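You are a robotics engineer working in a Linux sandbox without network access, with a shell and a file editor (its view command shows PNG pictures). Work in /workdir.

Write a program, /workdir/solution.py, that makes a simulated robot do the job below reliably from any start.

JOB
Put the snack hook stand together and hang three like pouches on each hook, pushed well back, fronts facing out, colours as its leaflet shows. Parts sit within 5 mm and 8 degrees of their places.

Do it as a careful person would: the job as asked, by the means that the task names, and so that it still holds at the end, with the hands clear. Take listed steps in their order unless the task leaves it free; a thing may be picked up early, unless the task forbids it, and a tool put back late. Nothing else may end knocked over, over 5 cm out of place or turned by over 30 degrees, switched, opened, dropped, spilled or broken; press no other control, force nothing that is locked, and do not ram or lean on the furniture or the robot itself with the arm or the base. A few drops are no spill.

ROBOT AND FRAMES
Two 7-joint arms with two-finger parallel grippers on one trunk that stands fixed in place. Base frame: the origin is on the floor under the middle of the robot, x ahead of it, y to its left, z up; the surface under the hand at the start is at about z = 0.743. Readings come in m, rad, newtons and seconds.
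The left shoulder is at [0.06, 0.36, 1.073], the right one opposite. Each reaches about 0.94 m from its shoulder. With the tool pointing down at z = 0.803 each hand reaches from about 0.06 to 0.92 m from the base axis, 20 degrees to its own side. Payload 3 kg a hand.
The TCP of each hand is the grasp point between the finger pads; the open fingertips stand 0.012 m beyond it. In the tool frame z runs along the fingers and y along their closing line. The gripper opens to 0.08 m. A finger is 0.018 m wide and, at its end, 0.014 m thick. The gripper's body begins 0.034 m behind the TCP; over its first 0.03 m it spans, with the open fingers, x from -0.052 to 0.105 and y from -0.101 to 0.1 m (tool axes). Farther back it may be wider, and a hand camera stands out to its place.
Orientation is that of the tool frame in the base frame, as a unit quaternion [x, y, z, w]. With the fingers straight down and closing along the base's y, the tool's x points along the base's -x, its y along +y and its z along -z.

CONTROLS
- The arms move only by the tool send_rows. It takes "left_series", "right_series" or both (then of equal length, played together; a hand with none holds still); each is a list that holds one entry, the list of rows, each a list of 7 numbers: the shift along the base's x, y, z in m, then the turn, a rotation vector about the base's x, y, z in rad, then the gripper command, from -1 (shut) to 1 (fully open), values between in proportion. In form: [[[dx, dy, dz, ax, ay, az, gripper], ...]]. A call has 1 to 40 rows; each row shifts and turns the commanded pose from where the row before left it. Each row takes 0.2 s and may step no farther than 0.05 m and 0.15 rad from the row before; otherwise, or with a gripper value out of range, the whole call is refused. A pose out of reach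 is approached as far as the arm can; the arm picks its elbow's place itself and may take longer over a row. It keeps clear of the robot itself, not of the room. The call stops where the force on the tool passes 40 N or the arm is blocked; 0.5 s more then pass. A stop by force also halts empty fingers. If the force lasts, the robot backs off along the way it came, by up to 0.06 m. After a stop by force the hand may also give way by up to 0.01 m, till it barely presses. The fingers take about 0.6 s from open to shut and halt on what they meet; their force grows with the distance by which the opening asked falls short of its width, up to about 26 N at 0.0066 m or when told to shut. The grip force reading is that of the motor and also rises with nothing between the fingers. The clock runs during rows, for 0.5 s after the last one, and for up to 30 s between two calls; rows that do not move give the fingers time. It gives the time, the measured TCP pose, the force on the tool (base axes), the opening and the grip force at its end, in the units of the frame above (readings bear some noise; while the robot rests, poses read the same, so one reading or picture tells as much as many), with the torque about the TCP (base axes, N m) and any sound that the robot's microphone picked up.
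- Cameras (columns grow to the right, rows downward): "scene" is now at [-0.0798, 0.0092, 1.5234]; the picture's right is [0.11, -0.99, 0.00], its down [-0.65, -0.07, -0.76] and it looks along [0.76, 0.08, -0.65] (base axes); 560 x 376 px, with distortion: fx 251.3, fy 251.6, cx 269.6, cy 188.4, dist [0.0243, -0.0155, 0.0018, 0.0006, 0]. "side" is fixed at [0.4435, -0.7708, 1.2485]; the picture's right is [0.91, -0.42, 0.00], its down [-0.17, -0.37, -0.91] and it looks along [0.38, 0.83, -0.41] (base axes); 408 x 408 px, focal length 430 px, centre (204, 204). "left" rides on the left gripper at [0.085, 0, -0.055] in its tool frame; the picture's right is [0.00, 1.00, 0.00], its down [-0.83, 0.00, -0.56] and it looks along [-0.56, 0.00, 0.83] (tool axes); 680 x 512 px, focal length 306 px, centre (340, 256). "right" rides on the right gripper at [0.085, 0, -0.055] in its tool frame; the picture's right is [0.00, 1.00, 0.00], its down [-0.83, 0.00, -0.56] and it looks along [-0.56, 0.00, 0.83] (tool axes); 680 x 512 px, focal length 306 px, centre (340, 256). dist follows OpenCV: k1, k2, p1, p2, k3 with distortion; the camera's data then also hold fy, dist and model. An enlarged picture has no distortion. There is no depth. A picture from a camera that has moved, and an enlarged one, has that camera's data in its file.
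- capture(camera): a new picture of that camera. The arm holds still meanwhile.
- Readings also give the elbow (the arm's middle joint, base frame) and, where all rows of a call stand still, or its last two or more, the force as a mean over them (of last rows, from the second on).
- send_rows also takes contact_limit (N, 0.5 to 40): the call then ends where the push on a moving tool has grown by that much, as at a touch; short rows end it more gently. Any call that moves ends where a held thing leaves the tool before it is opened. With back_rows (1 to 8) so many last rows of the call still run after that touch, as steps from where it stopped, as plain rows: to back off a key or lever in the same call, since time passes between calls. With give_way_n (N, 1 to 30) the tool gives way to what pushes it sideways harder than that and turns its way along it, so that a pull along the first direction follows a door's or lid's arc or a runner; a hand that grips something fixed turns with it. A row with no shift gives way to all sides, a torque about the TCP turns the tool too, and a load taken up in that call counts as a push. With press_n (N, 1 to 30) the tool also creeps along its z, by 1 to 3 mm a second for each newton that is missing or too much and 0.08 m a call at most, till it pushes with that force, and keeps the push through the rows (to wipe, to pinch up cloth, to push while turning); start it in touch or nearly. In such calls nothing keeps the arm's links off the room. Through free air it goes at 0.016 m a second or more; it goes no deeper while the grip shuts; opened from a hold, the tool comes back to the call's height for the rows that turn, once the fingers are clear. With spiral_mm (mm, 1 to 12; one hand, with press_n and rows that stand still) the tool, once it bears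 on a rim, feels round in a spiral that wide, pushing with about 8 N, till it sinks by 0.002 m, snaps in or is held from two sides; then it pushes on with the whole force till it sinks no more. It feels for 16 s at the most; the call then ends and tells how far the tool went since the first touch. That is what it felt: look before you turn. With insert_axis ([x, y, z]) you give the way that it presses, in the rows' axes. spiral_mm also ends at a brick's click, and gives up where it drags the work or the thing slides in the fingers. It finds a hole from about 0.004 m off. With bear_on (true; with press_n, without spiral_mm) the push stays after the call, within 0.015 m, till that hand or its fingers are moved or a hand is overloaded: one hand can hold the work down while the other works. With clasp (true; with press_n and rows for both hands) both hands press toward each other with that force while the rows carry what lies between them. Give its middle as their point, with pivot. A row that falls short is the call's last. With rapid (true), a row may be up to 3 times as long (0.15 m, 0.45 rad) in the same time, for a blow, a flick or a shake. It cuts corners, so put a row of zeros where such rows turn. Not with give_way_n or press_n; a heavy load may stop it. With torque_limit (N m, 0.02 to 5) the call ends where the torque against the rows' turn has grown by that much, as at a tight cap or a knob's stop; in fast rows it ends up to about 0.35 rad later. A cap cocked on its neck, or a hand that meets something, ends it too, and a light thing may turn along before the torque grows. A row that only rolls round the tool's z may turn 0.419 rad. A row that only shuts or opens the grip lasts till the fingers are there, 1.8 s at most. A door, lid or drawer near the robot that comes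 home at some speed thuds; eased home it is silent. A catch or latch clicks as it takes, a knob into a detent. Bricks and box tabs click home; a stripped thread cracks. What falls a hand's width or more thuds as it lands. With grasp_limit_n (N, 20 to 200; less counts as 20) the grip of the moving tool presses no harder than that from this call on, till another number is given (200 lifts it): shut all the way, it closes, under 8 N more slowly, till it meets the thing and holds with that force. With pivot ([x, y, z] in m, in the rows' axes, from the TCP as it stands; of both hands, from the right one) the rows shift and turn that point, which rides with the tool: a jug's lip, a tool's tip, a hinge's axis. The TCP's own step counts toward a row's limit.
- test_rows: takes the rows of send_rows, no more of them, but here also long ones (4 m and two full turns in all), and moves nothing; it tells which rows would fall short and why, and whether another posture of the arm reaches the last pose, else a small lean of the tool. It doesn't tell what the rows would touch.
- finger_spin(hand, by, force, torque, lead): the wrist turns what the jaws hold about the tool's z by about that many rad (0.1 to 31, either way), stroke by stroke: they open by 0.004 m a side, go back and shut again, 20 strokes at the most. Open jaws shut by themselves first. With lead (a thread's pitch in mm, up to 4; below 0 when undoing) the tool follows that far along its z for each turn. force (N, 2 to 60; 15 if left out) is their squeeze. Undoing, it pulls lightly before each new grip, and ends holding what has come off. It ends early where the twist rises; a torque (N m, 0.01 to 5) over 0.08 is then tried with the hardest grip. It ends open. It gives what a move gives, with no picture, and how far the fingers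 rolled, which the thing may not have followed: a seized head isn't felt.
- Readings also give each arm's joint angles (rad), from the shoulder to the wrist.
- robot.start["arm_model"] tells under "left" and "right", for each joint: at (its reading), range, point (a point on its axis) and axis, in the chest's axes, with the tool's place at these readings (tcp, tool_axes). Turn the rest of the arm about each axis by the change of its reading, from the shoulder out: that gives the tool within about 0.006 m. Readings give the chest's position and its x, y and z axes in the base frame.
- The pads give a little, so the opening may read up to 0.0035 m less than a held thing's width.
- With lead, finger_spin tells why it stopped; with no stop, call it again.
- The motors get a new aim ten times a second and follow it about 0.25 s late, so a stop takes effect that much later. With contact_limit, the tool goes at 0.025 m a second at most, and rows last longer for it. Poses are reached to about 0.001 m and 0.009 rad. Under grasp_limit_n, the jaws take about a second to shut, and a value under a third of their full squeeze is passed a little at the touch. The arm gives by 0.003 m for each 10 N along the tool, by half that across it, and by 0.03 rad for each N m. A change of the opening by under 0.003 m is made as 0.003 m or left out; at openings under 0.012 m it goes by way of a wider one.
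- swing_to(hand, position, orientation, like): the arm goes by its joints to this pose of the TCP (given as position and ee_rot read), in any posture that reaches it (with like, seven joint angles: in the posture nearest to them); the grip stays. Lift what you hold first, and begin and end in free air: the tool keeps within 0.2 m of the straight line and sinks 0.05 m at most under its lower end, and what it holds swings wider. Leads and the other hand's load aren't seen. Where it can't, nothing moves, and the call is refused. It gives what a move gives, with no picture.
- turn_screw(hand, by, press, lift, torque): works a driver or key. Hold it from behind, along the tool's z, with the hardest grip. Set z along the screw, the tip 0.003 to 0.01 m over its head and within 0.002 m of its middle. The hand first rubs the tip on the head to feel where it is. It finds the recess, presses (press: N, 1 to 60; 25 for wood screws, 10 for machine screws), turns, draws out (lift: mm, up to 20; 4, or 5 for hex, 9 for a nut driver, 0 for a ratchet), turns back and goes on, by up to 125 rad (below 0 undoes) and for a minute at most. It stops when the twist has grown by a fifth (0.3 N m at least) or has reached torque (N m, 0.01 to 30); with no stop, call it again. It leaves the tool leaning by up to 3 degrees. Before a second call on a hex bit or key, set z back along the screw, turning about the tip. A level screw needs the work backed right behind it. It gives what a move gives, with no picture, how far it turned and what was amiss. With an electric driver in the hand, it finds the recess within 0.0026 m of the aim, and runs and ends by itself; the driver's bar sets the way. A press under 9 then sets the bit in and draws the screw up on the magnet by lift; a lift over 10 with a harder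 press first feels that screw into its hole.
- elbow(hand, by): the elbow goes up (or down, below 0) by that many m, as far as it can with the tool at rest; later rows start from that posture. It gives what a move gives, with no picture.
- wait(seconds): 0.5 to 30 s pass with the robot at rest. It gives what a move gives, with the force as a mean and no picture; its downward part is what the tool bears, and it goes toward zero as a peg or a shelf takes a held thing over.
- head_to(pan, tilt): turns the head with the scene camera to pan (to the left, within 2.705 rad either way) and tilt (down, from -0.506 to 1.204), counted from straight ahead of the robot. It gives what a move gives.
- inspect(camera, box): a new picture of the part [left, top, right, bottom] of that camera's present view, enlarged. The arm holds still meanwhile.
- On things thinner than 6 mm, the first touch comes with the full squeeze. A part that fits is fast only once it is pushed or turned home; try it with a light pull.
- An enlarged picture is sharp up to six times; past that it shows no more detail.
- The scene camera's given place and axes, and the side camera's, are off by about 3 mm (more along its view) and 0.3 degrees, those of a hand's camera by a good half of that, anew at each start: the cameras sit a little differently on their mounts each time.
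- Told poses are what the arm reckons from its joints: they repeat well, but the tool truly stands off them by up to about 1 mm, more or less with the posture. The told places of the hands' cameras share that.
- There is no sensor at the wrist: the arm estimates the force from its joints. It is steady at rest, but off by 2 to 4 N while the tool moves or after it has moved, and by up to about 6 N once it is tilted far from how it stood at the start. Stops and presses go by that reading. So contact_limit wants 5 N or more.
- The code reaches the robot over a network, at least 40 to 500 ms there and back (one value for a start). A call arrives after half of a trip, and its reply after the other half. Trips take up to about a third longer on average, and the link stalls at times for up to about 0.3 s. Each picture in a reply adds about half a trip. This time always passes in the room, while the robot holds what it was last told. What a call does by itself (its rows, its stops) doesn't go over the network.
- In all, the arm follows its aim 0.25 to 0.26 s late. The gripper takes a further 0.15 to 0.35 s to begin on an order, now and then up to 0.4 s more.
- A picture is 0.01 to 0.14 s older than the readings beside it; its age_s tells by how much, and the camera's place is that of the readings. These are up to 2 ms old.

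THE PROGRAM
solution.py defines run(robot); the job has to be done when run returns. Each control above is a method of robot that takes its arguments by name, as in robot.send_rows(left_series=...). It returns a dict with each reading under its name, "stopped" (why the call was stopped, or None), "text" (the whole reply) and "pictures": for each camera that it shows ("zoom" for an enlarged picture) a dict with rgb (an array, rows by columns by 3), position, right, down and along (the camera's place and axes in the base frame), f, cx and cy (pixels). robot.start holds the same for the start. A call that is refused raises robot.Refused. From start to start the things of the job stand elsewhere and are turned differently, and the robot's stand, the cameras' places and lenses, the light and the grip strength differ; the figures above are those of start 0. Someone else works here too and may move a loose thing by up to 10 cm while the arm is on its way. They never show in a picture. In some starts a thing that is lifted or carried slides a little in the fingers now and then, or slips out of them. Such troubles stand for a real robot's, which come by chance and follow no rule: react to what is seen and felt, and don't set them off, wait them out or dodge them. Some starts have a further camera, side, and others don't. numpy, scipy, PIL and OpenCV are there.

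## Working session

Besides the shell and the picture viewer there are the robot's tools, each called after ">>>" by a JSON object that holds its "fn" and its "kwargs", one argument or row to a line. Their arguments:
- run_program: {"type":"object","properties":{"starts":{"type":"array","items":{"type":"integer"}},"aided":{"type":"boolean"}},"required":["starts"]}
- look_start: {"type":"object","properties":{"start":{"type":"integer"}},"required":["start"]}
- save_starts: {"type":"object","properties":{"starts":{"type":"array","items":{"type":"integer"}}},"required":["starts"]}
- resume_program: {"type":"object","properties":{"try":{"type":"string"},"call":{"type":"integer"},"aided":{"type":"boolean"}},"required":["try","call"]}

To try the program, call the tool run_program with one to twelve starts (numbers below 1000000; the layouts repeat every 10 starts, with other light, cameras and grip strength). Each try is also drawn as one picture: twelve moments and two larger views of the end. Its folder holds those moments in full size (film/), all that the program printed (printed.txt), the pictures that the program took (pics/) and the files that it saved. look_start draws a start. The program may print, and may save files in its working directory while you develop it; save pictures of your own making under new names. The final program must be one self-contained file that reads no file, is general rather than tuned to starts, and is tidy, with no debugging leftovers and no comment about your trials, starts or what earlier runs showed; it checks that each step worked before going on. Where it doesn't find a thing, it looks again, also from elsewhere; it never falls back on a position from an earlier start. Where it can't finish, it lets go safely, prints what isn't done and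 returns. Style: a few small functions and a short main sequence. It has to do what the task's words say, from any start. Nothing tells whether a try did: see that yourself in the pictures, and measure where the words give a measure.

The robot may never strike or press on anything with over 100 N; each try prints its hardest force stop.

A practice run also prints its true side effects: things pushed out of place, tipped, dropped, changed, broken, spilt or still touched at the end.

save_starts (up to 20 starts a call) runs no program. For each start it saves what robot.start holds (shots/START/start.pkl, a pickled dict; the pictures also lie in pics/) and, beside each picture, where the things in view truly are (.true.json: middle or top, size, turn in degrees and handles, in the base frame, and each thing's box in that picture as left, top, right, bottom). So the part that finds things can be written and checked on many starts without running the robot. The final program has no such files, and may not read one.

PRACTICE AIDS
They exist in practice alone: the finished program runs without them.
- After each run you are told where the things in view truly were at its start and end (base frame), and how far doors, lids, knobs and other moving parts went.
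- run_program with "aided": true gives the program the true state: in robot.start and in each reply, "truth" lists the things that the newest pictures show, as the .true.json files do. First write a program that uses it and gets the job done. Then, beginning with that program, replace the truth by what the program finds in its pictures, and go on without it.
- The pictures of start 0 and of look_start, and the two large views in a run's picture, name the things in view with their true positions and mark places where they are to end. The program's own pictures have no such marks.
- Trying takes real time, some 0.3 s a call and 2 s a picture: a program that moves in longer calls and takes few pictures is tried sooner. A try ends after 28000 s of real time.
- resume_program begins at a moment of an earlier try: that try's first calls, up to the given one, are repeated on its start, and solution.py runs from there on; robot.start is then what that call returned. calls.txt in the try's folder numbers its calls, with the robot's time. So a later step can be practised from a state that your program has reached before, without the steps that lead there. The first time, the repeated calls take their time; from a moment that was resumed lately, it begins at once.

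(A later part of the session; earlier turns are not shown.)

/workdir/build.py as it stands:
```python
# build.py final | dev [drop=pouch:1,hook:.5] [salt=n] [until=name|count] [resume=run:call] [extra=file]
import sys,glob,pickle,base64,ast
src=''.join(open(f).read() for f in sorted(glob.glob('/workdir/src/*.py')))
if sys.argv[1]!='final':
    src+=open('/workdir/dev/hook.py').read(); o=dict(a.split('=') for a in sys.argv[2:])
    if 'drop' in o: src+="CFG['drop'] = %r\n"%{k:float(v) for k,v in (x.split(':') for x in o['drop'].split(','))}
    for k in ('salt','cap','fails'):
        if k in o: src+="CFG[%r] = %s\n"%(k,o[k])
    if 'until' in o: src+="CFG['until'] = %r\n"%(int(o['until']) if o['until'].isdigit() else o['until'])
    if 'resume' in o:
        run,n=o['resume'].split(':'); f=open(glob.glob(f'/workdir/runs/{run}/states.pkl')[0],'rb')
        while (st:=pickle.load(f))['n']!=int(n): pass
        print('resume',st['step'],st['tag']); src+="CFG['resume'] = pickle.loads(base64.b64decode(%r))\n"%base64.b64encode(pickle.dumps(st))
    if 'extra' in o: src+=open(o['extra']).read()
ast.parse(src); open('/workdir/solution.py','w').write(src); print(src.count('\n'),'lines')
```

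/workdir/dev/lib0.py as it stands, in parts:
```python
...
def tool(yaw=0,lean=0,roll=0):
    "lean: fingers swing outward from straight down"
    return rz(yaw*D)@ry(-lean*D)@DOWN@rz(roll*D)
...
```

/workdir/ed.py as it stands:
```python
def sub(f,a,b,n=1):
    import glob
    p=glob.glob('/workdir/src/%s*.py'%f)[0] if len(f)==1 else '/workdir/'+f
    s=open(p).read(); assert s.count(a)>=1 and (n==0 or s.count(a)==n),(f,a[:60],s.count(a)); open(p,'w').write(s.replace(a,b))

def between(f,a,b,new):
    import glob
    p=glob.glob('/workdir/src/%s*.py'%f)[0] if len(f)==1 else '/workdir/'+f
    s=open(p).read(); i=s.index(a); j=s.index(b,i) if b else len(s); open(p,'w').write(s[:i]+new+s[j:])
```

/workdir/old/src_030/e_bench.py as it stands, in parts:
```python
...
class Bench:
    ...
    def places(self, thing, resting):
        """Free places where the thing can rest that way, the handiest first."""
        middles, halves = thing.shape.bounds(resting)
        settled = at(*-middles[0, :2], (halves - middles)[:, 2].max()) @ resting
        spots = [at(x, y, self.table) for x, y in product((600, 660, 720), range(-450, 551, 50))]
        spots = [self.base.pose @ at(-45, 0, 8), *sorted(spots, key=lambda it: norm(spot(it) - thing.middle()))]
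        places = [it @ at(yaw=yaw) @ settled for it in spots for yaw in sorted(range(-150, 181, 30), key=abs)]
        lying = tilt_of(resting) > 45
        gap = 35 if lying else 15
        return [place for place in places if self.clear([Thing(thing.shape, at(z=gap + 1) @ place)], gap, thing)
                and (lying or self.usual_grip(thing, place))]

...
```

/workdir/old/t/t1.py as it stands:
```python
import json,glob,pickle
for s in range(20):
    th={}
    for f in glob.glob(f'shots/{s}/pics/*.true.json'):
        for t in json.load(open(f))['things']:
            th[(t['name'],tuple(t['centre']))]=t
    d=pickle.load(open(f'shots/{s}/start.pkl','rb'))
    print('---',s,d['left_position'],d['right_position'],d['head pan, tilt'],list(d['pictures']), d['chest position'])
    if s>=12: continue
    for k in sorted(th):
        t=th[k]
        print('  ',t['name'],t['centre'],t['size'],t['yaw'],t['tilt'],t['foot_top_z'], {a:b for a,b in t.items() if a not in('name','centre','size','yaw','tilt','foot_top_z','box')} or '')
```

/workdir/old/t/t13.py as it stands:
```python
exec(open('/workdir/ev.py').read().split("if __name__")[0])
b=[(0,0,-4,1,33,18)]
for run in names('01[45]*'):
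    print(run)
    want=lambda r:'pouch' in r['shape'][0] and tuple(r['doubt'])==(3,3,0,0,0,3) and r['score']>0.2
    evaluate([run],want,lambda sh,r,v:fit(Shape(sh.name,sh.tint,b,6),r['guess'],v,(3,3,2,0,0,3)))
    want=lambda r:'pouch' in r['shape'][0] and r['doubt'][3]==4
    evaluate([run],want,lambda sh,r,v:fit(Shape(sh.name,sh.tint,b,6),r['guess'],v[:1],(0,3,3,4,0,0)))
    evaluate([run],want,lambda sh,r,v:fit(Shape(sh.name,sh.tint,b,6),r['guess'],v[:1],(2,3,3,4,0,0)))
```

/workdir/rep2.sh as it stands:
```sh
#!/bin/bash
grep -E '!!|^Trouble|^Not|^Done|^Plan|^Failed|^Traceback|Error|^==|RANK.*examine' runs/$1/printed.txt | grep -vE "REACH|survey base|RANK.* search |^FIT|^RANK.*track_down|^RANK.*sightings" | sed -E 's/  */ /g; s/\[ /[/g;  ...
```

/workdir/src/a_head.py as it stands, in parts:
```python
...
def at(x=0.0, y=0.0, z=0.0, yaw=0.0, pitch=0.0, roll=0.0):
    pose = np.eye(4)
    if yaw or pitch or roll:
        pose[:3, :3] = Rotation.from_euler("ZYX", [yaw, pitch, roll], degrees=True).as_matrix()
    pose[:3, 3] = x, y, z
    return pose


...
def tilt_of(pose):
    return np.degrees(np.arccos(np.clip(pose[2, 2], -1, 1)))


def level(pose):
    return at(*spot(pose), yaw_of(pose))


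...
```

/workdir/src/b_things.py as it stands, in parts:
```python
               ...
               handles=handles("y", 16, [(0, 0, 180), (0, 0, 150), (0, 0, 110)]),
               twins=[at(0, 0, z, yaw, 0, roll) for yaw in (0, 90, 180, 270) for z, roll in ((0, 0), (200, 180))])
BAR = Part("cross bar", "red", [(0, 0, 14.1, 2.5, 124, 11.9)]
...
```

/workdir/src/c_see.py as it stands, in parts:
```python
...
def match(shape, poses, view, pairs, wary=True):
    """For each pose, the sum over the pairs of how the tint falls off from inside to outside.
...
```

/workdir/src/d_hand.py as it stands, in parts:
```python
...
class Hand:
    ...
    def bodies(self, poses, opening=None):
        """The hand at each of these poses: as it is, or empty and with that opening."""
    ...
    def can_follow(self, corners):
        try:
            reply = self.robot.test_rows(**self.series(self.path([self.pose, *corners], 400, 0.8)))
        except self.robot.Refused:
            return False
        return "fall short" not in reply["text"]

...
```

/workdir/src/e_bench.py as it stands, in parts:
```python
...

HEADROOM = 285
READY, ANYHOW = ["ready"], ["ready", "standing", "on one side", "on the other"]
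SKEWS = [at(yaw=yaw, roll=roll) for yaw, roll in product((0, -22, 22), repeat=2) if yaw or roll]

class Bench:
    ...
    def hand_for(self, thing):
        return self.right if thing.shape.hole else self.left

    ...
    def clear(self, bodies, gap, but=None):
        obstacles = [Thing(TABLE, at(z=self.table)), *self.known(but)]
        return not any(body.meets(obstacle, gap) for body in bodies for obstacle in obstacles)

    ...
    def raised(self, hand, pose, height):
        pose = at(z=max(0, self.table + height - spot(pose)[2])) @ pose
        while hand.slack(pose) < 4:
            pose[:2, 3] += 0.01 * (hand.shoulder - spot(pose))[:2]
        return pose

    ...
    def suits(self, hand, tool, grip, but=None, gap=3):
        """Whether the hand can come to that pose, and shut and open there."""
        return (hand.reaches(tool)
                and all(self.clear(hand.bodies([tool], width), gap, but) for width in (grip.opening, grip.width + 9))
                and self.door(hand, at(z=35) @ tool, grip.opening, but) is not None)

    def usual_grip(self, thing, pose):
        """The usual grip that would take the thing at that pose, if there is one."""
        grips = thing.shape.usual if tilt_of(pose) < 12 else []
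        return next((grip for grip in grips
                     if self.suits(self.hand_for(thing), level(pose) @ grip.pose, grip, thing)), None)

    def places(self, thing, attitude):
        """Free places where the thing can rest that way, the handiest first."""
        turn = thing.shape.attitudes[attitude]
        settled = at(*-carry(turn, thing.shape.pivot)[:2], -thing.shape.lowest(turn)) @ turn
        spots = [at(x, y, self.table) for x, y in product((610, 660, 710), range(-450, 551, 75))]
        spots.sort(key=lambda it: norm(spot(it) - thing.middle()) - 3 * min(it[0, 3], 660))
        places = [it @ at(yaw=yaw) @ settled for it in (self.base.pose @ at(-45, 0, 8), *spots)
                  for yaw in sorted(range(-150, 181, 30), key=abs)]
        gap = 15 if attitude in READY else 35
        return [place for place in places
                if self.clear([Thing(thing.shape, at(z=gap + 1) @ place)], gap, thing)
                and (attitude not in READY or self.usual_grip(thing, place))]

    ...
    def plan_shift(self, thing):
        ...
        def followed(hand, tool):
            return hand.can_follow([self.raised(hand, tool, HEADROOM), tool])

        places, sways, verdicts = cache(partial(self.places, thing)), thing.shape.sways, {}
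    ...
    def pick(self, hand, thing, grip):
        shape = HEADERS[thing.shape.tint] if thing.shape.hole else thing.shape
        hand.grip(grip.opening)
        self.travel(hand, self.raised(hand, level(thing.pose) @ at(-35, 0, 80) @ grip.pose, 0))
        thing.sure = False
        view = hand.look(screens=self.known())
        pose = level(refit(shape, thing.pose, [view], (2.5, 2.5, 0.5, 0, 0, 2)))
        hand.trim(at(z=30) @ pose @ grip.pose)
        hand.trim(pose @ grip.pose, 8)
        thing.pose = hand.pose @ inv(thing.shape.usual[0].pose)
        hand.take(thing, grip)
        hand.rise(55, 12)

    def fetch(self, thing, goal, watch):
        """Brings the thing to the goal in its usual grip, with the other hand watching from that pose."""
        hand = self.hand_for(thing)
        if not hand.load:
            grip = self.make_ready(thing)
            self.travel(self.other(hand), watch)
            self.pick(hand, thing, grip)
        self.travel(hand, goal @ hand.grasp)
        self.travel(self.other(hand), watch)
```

```bash
cd /workdir && cat > e1.py <<'EOF'
from ed import *
sub('e','''        places = [it @ at(yaw=yaw) @ settled for it in (self.base.pose @ at(-45, 0, 8), *spots)
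                  for yaw in sorted(range(-150, 181, 30), key=abs)]''','''        places = [it @ at(yaw=yaw) @ settled for it in spots for yaw in sorted(range(-150, 181, 30), key=abs)]''')
sub('e','''HEADROOM = 285
''','''HEADROOM = 285
PEEK = at(-35, 0, 80)
''')
between('e','''        grips = thing.shape.usual if tilt_of(pose) < 12 else []''','''    def places(''','''        hand = self.hand_for(thing)
        for grip in thing.shape.usual if tilt_of(pose) < 12 else []:
            if (self.suits(hand, level(pose) @ grip.pose, grip, thing)
                    and self.clear(hand.bodies([level(pose) @ PEEK @ grip.pose], grip.opening), 3, thing)):
                return grip
        return None

''')
sub('e','level(thing.pose) @ at(-35, 0, 80) @ grip.pose','level(thing.pose) @ PEEK @ grip.pose')
sub('e','''            return hand.can_follow([self.raised(hand, tool, HEADROOM), tool])
''','''            key = hand.side, tool.tobytes()
            if key not in verdicts:
                verdicts[key] = hand.can_follow([self.raised(hand, tool, HEADROOM), tool])
            return verdicts[key]
''')
sub('b','''for z, roll in ((0, 0), (200, 180))])''','''for z, roll in ((0, 0), (200, 180))],
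               proof=0.35)''')
EOF
python e1.py && grep -n "proof" src/*.py && (timeout 550 python t13.py 30 pouch > /tmp/p.txt & timeout 550 python t13.py 15 hook bar upright > /tmp/o.txt; wait; cat /tmp/p.txt /tmp/o.txt); cat t1.py | head -40
```

```text
src/b_things.py:12:    def __init__(self, name, tint, boxes, hole=0, bulges=(), proof=0.3):
src/b_things.py:13:        self.name, self.tint, self.hole, self.edged, self.proof = name, tint, hole, len(boxes), proof
src/b_things.py:135:               proof=0.35)
src/b_things.py:143:           twins=[at(), at(yaw=180)], sway=18, proof=0.5)
src/b_things.py:150:            sway=18, proof=0.5)
src/b_things.py:151:TIP = Shape("hook's tip", "steel", [(-75.5, 0, 0, 17.5, 1.4, 1.4), *HOOK.boxes[2:]], proof=0.55)
src/b_things.py:153:HEADERS = {tint: Shape(tint + " pouch", tint, [(0, 0, -4, 1, 33, 18)], hole=6, proof=0.2) for tint in POUCHES}
src/c_see.py:143:    if score < shape.proof:
src/c_see.py:187:        if score > shape.proof and not any(near(pose, other, 70, 180) for other in found):
src/e_bench.py:106:        thing.sure = score > shape.proof
src/e_bench.py:119:                if score > 0.8 * shape.proof and all(norm(thing.middle() - it) > 30 for it in examined):
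src/f_job.py:83:                if not slots or any(score > shape.proof + 0.1 for _, score in fits):
 fail 21  [] [27. 81. 18.] [-4. 90.  0.]
pouch {'66 66': 18, '66': 10, '66 66 66': 1, 'FAIL': 1} time [2. 3. 3.]
hook {'11 11': 2, '11': 12, '2': 1} time [1. 3. 6.]
bar {'23': 1, '': 1, '34': 5, '23 23': 6, '34 23': 2} time [ 2.  8. 11.]
upright {'16 16': 4, '16': 11} time [1. 2. 7.]
# offline check of grips/plans on the ten layouts, from the truth
exec(open('/workdir/dev/tools.py').read())
def layout(s,move=True):
    T={}
    for f in glob.glob(f'shots/{s}/pics/*.true.json'):
        d=json.load(open(f))
        for t in (d if isinstance(d,list) else d.get('things',d)): T[(t['name'],tuple(t['centre']))]=t
    P=lambda k,off:[at(*1000*np.array(t['centre']),t['yaw']+90)@at(*off) for (n,c),t in T.items() if k in n]
    j=Job(FakeRobot()); j.base.pose=P('base',(0,0,-19))[0]; j.table=j.base.pose[2,3]
    mean=lambda L:level(np.mean(L,0))
    po=[Thing(POUCHES[c],p) for c,k in(('green','pea snack'),('red','haw'),('yellow','peanut')) for p in P(k,(0,0,43))]
    H=mean(P('upright',(0,0,-112))); R=mean(P('display',(50,0,-33)))
    j.things=[j.base,Thing(CARTON,mean([t.pose for t in po])),*po,Thing(BAR,P('cross',(0,0,-16))[0]),Thing(HOLDER,H),*[Thing(UPRIGHT,H@at(0,y,12)) for y in(-30,30)],Thing(REST,R),*[Thing(HOOK,R@at(0,y,27,pitch=-2)) for y in(50,0,-50)]]
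    if not move: return j
    b=j.base.pose; d=j.too_far(b); b=b@at(yaw=np.clip((b[1,3]-60)/10-yaw_of(b),-d/12,d/12)); d=j.too_far(b)
    j.base.pose=at(x=-d)@b; return j
if __name__=='__main__' and sys.argv[0]=='t1.py':
  for s in range(10):
    j=layout(s); t0=time.time(); u=j.stock(UPRIGHT); bar,=j.stock(BAR)
    ix=lambda t:next((i for i,g in enumerate(t.shape.usual) if g is j.usual_grip(t,t.pose)),'X')
    print(s,six(j.base.pose)[[0,1,3]].round(),'upr',ix(u[0]),end=' '); u[0].pose=j.base.pose@at(50,-135,8); print(ix(u[1]),'bar',ix(bar),end=' ')
    if ix(bar)=='X':
        try: h,p,g,pl=j.plan_shift(bar); print(h.side,g.width,round(180-tilt_of(p@g.pose)),spot(g.pose).round(),six(pl)[:4].round(),'%.0fs'%(time.time()-t0),end=' ')
        except Trouble as e: print(e)
    u[1].pose=j.base.pose@at(50,135,8); bar.pose=j.base.pose@BAR_PLACE
    print('hooks',[ix(t) for t in j.stock(HOOK)],'pouches',*[ix(t) for t in j.things if t.shape.hole])<sys>:0: UserWarning: Gimbal lock detected. Setting third angle to zero since it is not possible to uniquely determine all angles.
```

```bash
cd /workdir && cat > scores.py <<'EOF'
import sys,re,glob,collections,numpy as np
D=collections.defaultdict(list)
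for pat in sys.argv[1:]:
  for f in glob.glob(f'runs/{pat}/printed.txt'):
    for l in open(f):
        m=re.match(r'FIT (\d+) (\S+) (.*?) (-?\d\.\d\d) at',l)
        if m: D[m[2],re.sub('(red|green|yellow) ','',m[3])].append(float(m[4]))
for k,v in sorted(D.items()): v=np.sort(v); print(k,len(v),v[:5],'med',np.median(v).round(2))
EOF
python scores.py '029*' '030*' '031*' '032*'
```

```text
('calibrate', 'finger pad') 50 [0.39 0.62 0.73 0.74 0.74] med 0.77
('draw_base_near', 'base') 68 [0.43 0.57 0.57 0.58 0.59] med 0.72
('find_parts', 'hook') 60 [0.7  0.72 0.72 0.74 0.75] med 0.8
('find_parts', 'upright') 48 [0.   0.01 0.01 0.01 0.02] med 0.82
('last_look', 'pouch') 9 [0.32 0.33 0.34 0.35 0.36] med 0.36
('pick', 'cross bar') 16 [0.53 0.63 0.65 0.65 0.65] med 0.74
('pick', 'hook') 41 [0.67 0.69 0.72 0.73 0.73] med 0.82
('pick', 'pouch') 63 [0.05 0.27 0.27 0.29 0.3 ] med 0.49
('pick', 'upright') 39 [0.71 0.75 0.76 0.8  0.8 ] med 0.9
('push_back', 'pouch') 37 [0.02 0.05 0.37 0.38 0.39] med 0.54
('rake_base', 'base') 10 [0.66 0.69 0.73 0.74 0.74] med 0.74
('register', 'base') 146 [0.   0.02 0.11 0.11 0.12] med 0.8
('register', 'cross bar') 110 [0.52 0.53 0.53 0.54 0.55] med 0.7
('register', 'pair of uprights') 54 [-0.01 -0.   -0.    0.01  0.05] med 0.47
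('seat', 'cross bar') 27 [0.25 0.35 0.59 0.61 0.64] med 0.7
('seat', 'hook') 55 [0.74 0.75 0.76 0.76 0.77] med 0.83
('seat', 'upright') 72 [0.68 0.68 0.69 0.69 0.7 ] med 0.86
('slide_base', 'base') 9 [0.6  0.62 0.64 0.65 0.66] med 0.66
('survey', 'base') 272 [0.36 0.37 0.37 0.37 0.38] med 0.72
('thread', "hook's tip") 99 [0.42 0.44 0.45 0.48 0.51] med 0.79
('thread', 'pouch') 60 [0. 0. 0. 0. 0.] med 0.55
```

```bash
cd /workdir && python build.py dev drop=pouch:.45 fails=3 cap=3000
```

```text
1439 lines
```

>>> {"fn": "run_program", "kwargs": {
  "starts": [70,71,73,76],
  "aided": true
}}

```text
start 70: the program ran to its end; ended at 1751 s after 1135 calls; force stops 0; side effects: none; picture: runs/033_start70/film.png
truly, at the start (base frame, m): hook stand base middle [0.741, 0.129, 0.755], turned -91.0 degrees; square upright middle [0.65, 0.613, 0.848], turned -79.0 degrees; square upright middle [0.662, 0.554, 0.848], turned -79.0 degrees; cross bar middle [0.913, 0.341, 0.752], turned -104.0 degrees; display hook middle [0.67, 0.424, 0.77], turned -57.0 degrees; pea snack pouch middle [0.733, -0.219, 0.797], turned -81.0 degrees; pea snack pouch middle [0.798, -0.284, 0.797], turned -81.0 degrees; pea snack pouch middle [0.831, -0.131, 0.797], turned -81.0 degrees; display hook middle [0.697, 0.382, 0.77], turned -57.0 degrees; haw sweet pouch middle [0.743, -0.292, 0.797], turned -81.0 degrees; haw sweet pouch middle [0.776, -0.139, 0.797], turned -81.0 degrees; haw sweet pouch middle [0.841, -0.203, 0.797], turned -81.0 degrees; display hook middle [0.725, 0.34, 0.77], turned -57.0 degrees; peanut snack pouch middle [0.722, -0.147, 0.797], turned -81.0 degrees; peanut snack pouch middle [0.787, -0.211, 0.797], turned -81.0 degrees;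 peanut snack pouch middle [0.852, -0.276, 0.797], turned -81.0 degrees
truly, at the end (base frame, m): hook stand base middle [0.694, 0.155, 0.755], turned -87.0 degrees; square upright middle [0.734, 0.293, 0.845], turned -87.0 degrees; square upright middle [0.749, 0.023, 0.845], turned -87.0 degrees; cross bar middle [0.738, 0.157, 0.937], turned 93.0 degrees; display hook middle [0.684, 0.234, 0.931], turned -87.0 degrees; pea snack pouch middle [0.716, 0.238, 0.879], turned -87.0 degrees; pea snack pouch middle [0.699, 0.236, 0.878], turned -87.0 degrees; pea snack pouch middle [0.678, 0.236, 0.875], turned -88.0 degrees; display hook middle [0.689, 0.154, 0.931], turned -87.0 degrees; haw sweet pouch middle [0.719, 0.158, 0.879], turned -86.0 degrees; haw sweet pouch middle [0.701, 0.157, 0.877], turned -87.0 degrees; haw sweet pouch middle [0.681, 0.155, 0.875], turned -87.0 degrees; display hook middle [0.693, 0.075, 0.931], turned -87.0 degrees; peanut snack pouch middle [0.724, 0.079, 0.879], turned -87.0 degrees; peanut snack pouch middle [0.706, 0.078, 0.877], turned -87.0 degrees; peanut snack pouch middle [0.686, 0.077, 0.875], turned -87.0 degrees

start 71: the program ran to its end; ended at 2770 s after 1431 calls; force stops 0; side effects: none; picture: runs/033_start71/film.png
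truly, at the start (base frame, m): hook stand base middle [0.783, 0.034, 0.755], turned -93.0 degrees; square upright middle [0.74, 0.528, 0.848], turned -64.0 degrees; square upright middle [0.767, 0.474, 0.848], turned -64.0 degrees; cross bar middle [0.923, 0.383, 0.752], turned -68.0 degrees; display hook middle [0.765, 0.353, 0.77], turned -121.0 degrees; pea snack pouch middle [0.746, -0.285, 0.797], turned -101.0 degrees; pea snack pouch middle [0.785, -0.367, 0.797], turned -101.0 degrees; pea snack pouch middle [0.868, -0.235, 0.797], turned -101.0 degrees; display hook middle [0.739, 0.31, 0.77], turned -121.0 degrees; haw sweet pouch middle [0.731, -0.356, 0.797], turned -101.0 degrees; haw sweet pouch middle [0.814, -0.224, 0.797], turned -101.0 degrees; haw sweet pouch middle [0.853, -0.307, 0.797], turned -101.0 degrees; display hook middle [0.713, 0.267, 0.77], turned -121.0 degrees; peanut snack pouch middle [0.76, -0.213, 0.797], turned -101.0 degrees; peanut snack pouch middle [0.799, -0.296, 0.797], turned -101.0 degrees; peanut snack pouch middle [0.839, -0.378, 0.797], turned -101.0 degrees
truly, at the end (base frame, m): hook stand base middle [0.737, 0.054, 0.755], turned -93.0 degrees; square upright middle [0.792, 0.186, 0.845], turned -93.0 degrees; square upright middle [0.777, -0.084, 0.845], turned -93.0 degrees; cross bar middle [0.781, 0.051, 0.937], turned 87.0 degrees; display hook middle [0.736, 0.134, 0.931], turned -93.0 degrees; pea snack pouch middle [0.767, 0.135, 0.879], turned -93.0 degrees; pea snack pouch middle [0.749, 0.136, 0.877], turned -93.0 degrees; pea snack pouch middle [0.728, 0.136, 0.875], turned -93.0 degrees; display hook middle [0.732, 0.054, 0.931], turned -93.0 degrees; haw sweet pouch middle [0.762, 0.054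, 0.879], turned -93.0 degrees; haw sweet pouch middle [0.744, 0.055, 0.877], turned -93.0 degrees; haw sweet pouch middle [0.723, 0.056, 0.875], turned -93.0 degrees; display hook middle [0.727, -0.026, 0.931], turned -93.0 degrees; peanut snack pouch middle [0.759, -0.025, 0.88], turned -93.0 degrees; peanut snack pouch middle [0.66, -0.149, 0.794], turned -92.0 degrees; peanut snack pouch middle [0.741, -0.026, 0.878], turned -93.0 degrees

start 73: the program ran to its end; ended at 515 s after 330 calls; force stops 0; side effects: hook upright is still touched; picture: runs/033_start73/film.png
truly, at the start (base frame, m): hook stand base middle [0.815, 0.141, 0.76], turned -82.0 degrees; square upright middle [0.657, 0.586, 0.853], turned -111.0 degrees; square upright middle [0.636, 0.53, 0.853], turned -111.0 degrees; cross bar middle [0.947, 0.402, 0.757], turned -101.0 degrees; display hook middle [0.579, 0.415, 0.775], turned -72.0 degrees; pea snack pouch middle [0.694, -0.189, 0.802], turned -73.0 degrees; pea snack pouch middle [0.768, -0.243, 0.802], turned -73.0 degrees; pea snack pouch middle [0.779, -0.087, 0.802], turned -73.0 degrees; display hook middle [0.594, 0.368, 0.775], turned -72.0 degrees; haw sweet pouch middle [0.715, -0.259, 0.802], turned -73.0 degrees; haw sweet pouch middle [0.726, -0.103, 0.802], turned -73.0 degrees; haw sweet pouch middle [0.8, -0.157, 0.802], turned -73.0 degrees; display hook middle [0.61, 0.32, 0.775], turned -72.0 degrees; peanut snack pouch middle [0.673, -0.119, 0.802], turned -73.0 degrees; peanut snack pouch middle [0.747, -0.173, 0.802], turned -73.0 degrees; peanut snack pouch middle [0.821, -0.227, 0.802], turned -73.0 degrees
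truly, at the end (base frame, m): hook stand base middle [0.717, 0.13, 0.76], turned -83.0 degrees; square upright middle [0.657, 0.585, 0.853], turned -111.0 degrees; square upright middle [0.608, -0.298, 0.912], turned -17.0 degrees; cross bar middle [0.947, 0.402, 0.757], turned -101.0 degrees; display hook middle [0.579, 0.415, 0.775], turned -72.0 degrees; pea snack pouch middle [0.694, -0.189, 0.802], turned -73.0 degrees; pea snack pouch middle [0.768, -0.243, 0.802], turned -73.0 degrees; pea snack pouch middle [0.779, -0.087, 0.802], turned -73.0 degrees; display hook middle [0.594, 0.368, 0.775], turned -72.0 degrees; haw sweet pouch middle [0.715, -0.259, 0.802], turned -73.0 degrees; haw sweet pouch middle [0.726, -0.103, 0.802], turned -74.0 degrees; haw sweet pouch middle [0.8, -0.157, 0.802], turned -73.0 degrees; display hook middle [0.61, 0.32, 0.775], turned -72.0 degrees; peanut snack pouch middle [0.673, -0.119, 0.802], turned -73.0 degrees; peanut snack pouch middle [0.747, -0.173, 0.802], turned -73.0 degrees; peanut snack pouch middle [0.821, -0.227, 0.802], turned -73.0 degrees

start 76: the program ran to its end; ended at 2067 s after 1047 calls; force stops 0; side effects: hanging peas on the floor; picture: runs/033_start76/film.png
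truly, at the start (base frame, m): hook stand base middle [0.772, 0.027, 0.768], turned -92.0 degrees; square upright middle [0.781, 0.536, 0.861], turned -108.0 degrees; square upright middle [0.762, 0.479, 0.861], turned -108.0 degrees; cross bar middle [0.886, 0.425, 0.765], turned -86.0 degrees; display hook middle [0.692, 0.344, 0.783], turned -69.0 degrees; pea snack pouch middle [0.765, -0.284, 0.81], turned -110.0 degrees; pea snack pouch middle [0.792, -0.372, 0.81], turned -110.0 degrees; pea snack pouch middle [0.894, -0.254, 0.81], turned -110.0 degrees; display hook middle [0.71, 0.297, 0.783], turned -69.0 degrees; haw sweet pouch middle [0.74, -0.353, 0.81], turned -110.0 degrees; haw sweet pouch middle [0.842, -0.235, 0.81], turned -110.0 degrees; haw sweet pouch middle [0.868, -0.322, 0.81], turned -110.0 degrees; display hook middle [0.728, 0.251, 0.783], turned -69.0 degrees; peanut snack pouch middle [0.791, -0.216, 0.81], turned -110.0 degrees; peanut snack pouch middle [0.817, -0.303, 0.81], turned -110.0 degrees; peanut snack pouch middle [0.843, -0.391, 0.81], turned -110.0 degrees
truly, at the end (base frame, m): hook stand base middle [0.732, 0.054, 0.768], turned -91.0 degrees; square upright middle [0.781, 0.189, 0.858], turned -91.0 degrees; square upright middle [0.778, -0.081, 0.858], turned -91.0 degrees; cross bar middle [0.776, 0.053, 0.95], turned 89.0 degrees; display hook middle [0.728, 0.134, 0.944], turned -91.0 degrees; pea snack pouch middle [0.756, 0.136, 0.892], turned -90.0 degrees; pea snack pouch middle [0.739, 0.136, 0.89], turned -90.0 degrees; pea snack pouch middle [0.302, 0.002, 0.017], turned 4.0 degrees; display hook middle [0.727, 0.053, 0.944], turned -91.0 degrees; haw sweet pouch middle [0.755, 0.055, 0.892], turned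 -90.0 degrees; haw sweet pouch middle [0.738, 0.055, 0.89], turned -91.0 degrees; haw sweet pouch middle [0.717, 0.055, 0.888], turned -90.0 degrees; display hook middle [0.726, -0.027, 0.944], turned -91.0 degrees; peanut snack pouch middle [0.755, -0.025, 0.892], turned -90.0 degrees; peanut snack pouch middle [0.738, -0.025, 0.89], turned -90.0 degrees; peanut snack pouch middle [0.717, -0.024, 0.888], turned -91.0 degrees
```

```bash
cd /workdir; for s in 70 73; do echo "##### $s"; ./rep2.sh 033_start$s; done
```

```text
##### 70
== finding the base #0 0s
== reading the leaflet #21 21s
== finding the parts #23 23s
== drawing the base within reach #31 25s
== the right upright #163 253s
T: the upright would not go home
== bringing the cross bar within reach #243 346s
Plan #260 9s cross bar left w35 from [913 339 12] tilt 0 tool 17 -> [610 -75] yaw 29 tilt 0 tool 18
== the left upright #289 419s
== the cross bar #314 459s
== the right hook #340 496s
Plan #342 1s hook left w11 from [725 338 25] tilt 2 tool 9 -> [610 375] yaw 119 tilt 0 tool 8
== the middle hook #399 582s
== the left hook #427 614s
== pouch 1 yellow 0 #455 648s
 #472 676s R hang_pouch/fetch/travel n6 p[611 -88 959] INJ
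== pouch 2 green 0 #535 773s
 #553 800s R attempt/hang_pouch/thread n10 p[593 188 932] INJ
Plan #583 10s green pouch left w2 from [587 242 30] tilt 88 tool 43 -> [660 -75] yaw -29 tilt 0 tool 45
== pouch 3 red 0 #651 985s
 #667 1007s R attempt/hang_pouch/thread n7 p[598 110 932] INJ
== pouch 4 yellow 0 #731 1114s
 #746 1134s R attempt/hang_pouch/thread n4 p[603 28 932] INJ
== pouch 5 red 0 #809 1235s
T: the red pouch is not where it should be
== pouch 6 green 0 #872 1332s
 #889 1356s R attempt/hang_pouch/thread n10 p[593 188 933] INJ
Plan #916 8s green pouch left w66 from [594 215 54] tilt 1 tool 45 -> [660 -75] yaw 0 tilt 0 tool 45
== pouch 7 green 0 #982 1532s
== pouch 8 red 0 #1017 1577s
 #1031 1596s R hang_pouch/fetch/travel n10 p[679 -129 941] INJ
== pouch 9 yellow 0 #1089 1689s
== last look #1131 1743s
Done. 0
##### 73
== finding the base #0 0s
== reading the leaflet #20 27s
== finding the parts #24 33s
== drawing the base within reach #37 46s
== the right upright #99 141s
 #112 165s L mount/fetch/travel n19 p[719 62 993 ]: the held thing left the tool
Plan #159 34s upright right w16 from [691 9 24] tilt 96 tool 4 -> [710 -375] yaw 0 tilt 89 tool 8
Plan #191 20s upright right w16 from [709 -375 10] tilt 89 tool 31 -> [710 -375] yaw 0 tilt 89 tool 0
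T: the grasp missed the upright
Plan #222 9s upright right w16 from [711 -381 7] tilt 90 tool 45 -> [660 -300] yaw -29 tilt 0 tool 45
T: the right hand fell short
Plan #237 2s upright right w16 from [711 -381 7] tilt 90 tool 36 -> [660 -300] yaw -29 tilt 0 tool 54
T: the right hand fell short
Failed the right upright
T: the right hand fell short
Not done: 15
```

```bash
cd /workdir && for s in 71 76; do echo "##### $s"; ./rep2.sh 033_start$s | sed -n '/pouch 1 /,$p'; done
```

```text
##### 71
== pouch 1 yellow 0 #266 442s
 #281 473s R hang_pouch/fetch/travel n6 p[628 -177 959] INJ
== pouch 2 green 0 #342 580s
== pouch 3 red 0 #381 636s
 #406 673s R attempt/hang_pouch/thread n4 p[676 38 935] INJ
Plan #433 8s red pouch left w66 from [672 59 64] tilt 0 tool 45 -> [660 225] yaw -89 tilt 0 tool 45
== pouch 4 red 0 #506 870s
== pouch 5 yellow 0 #541 921s
 #557 945s R hang_pouch/fetch/travel n8 p[629 -179 959] INJ
Plan #579 15s yellow pouch right w66 from [728 -145 7] tilt 89 tool 2 -> [610 -150] yaw 0 tilt 89 tool 0
T: the grasp missed the yellow pouch
Plan #612 11s yellow pouch right w66 from [729 -148 6] tilt 90 tool 2 -> [610 -150] yaw 0 tilt 89 tool 0
Plan #642 18s yellow pouch right w66 from [611 -151 5] tilt 90 tool 9 -> [610 -150] yaw 0 tilt 89 tool 8
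Plan #671 16s yellow pouch right w66 from [610 -151 5] tilt 90 tool 3 -> [610 -150] yaw 0 tilt 89 tool 0
Plan #697 17s yellow pouch right w66 from [609 -153 5] tilt 90 tool 9 -> [610 -150] yaw 0 tilt 89 tool 9
T: the yellow pouch would not stand up
Plan #729 8s yellow pouch right w66 from [609 -152 5] tilt 90 tool 3 -> [610 -150] yaw 0 tilt 89 tool 0
Plan #754 15s yellow pouch right w66 from [609 -151 5] tilt 90 tool 3 -> [610 -150] yaw 0 tilt 89 tool 0
Plan #780 15s yellow pouch right w66 from [609 -153 5] tilt 90 tool 3 -> [610 -150] yaw 0 tilt 89 tool 0
Plan #809 19s yellow pouch right w66 from [610 -153 5] tilt 90 tool 3 -> [610 -150] yaw 0 tilt 89 tool 0
T: the yellow pouch would not stand up
Failed pouch 5 yellow 0
== pouch 6 green 0 #831 1544s
== pouch 7 green 0 #870 1614s
== pouch 8 red 0 #906 1664s
== pouch 9 yellow 0 #943 1717s
== pouch 5 yellow 1 #979 1769s
Plan #982 8s yellow pouch right w66 from [608 -150 5] tilt 90 tool 3 -> [610 -150] yaw 0 tilt 89 tool 0
Plan #1013 18s yellow pouch right w66 from [608 -153 5] tilt 90 tool 3 -> [610 -150] yaw 0 tilt 89 tool 0
Plan #1040 17s yellow pouch right w66 from [609 -151 6] tilt 90 tool 3 -> [610 -150] yaw 0 tilt 89 tool 0
Plan #1063 15s yellow pouch right w66 from [610 -151 6] tilt 90 tool 3 -> [610 -150] yaw 0 tilt 89 tool 0
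T: the yellow pouch would not stand up
Plan #1096 10s yellow pouch right w66 from [609 -153 5] tilt 90 tool 3 -> [610 -150] yaw 0 tilt 89 tool 0
Plan #1122 17s yellow pouch right w66 from [609 -151 5] tilt 90 tool 3 -> [610 -150] yaw 0 tilt 89 tool 0
Plan #1148 20s yellow pouch right w66 from [609 -151 5] tilt 90 tool 3 -> [610 -150] yaw 0 tilt 89 tool 0
Plan #1177 18s yellow pouch right w66 from [610 -151 5] tilt 90 tool 3 -> [610 -150] yaw 0 tilt 89 tool 0
T: the yellow pouch would not stand up
Plan #1209 9s yellow pouch right w66 from [608 -151 5] tilt 90 tool 3 -> [610 -150] yaw 0 tilt 89 tool 0
Plan #1234 18s yellow pouch right w66 from [608 -151 6] tilt 90 tool 9 -> [610 -150] yaw 0 tilt 89 tool 8
Plan #1260 20s yellow pouch right w66 from [608 -153 5] tilt 90 tool 9 -> [610 -150] yaw 0 tilt 89 tool 9
Plan #1289 20s yellow pouch right w66 from [609 -150 5] tilt 90 tool 9 -> [610 -150] yaw 0 tilt 89 tool 8
T: the yellow pouch would not stand up
Plan #1318 9s yellow pouch right w66 from [609 -152 5] tilt 90 tool 3 -> [610 -150] yaw 0 tilt 89 tool 0
Plan #1343 19s yellow pouch right w66 from [610 -150 6] tilt 90 tool 3 -> [610 -150] yaw 0 tilt 89 tool 0
Plan #1371 16s yellow pouch right w66 from [610 -151 6] tilt 90 tool 3 -> [610 -150] yaw 0 tilt 89 tool 0
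Plan #1398 10s yellow pouch right w66 from [610 -150 7] tilt 91 tool 46 -> [660 -150] yaw 0 tilt 0 tool 45
T: the yellow pouch would not stand up
Failed pouch 5 yellow 1
Not done: 1
##### 76
== pouch 1 yellow 0 #264 458s
== pouch 2 green 0 #305 526s
== pouch 3 red 0 #343 589s
== pouch 4 red 0 #381 650s
== pouch 5 yellow 0 #419 708s
== pouch 6 green 0 #457 767s
== pouch 7 green 0 #492 824s
 #508 854s R attempt/hang_pouch/thread n10 p[632 94 947] INJ
T: the green pouch was not found
Failed pouch 7 green 0
== pouch 8 red 0 #731 1360s
== pouch 9 yellow 0 #773 1434s
== pouch 7 green 1 #816 1515s
T: the green pouch was not found
Plan #1025 9s green pouch left w66 from [720 160 209] tilt 126 tool 27 -> [610 225] yaw 180 tilt 89 tool 9
T: the left hand fell short
Plan #1038 4s green pouch left w66 from [720 160 209] tilt 126 tool 27 -> [610 225] yaw 180 tilt 89 tool 9
T: the left hand fell short
Failed pouch 7 green 1
Not done: 1
```

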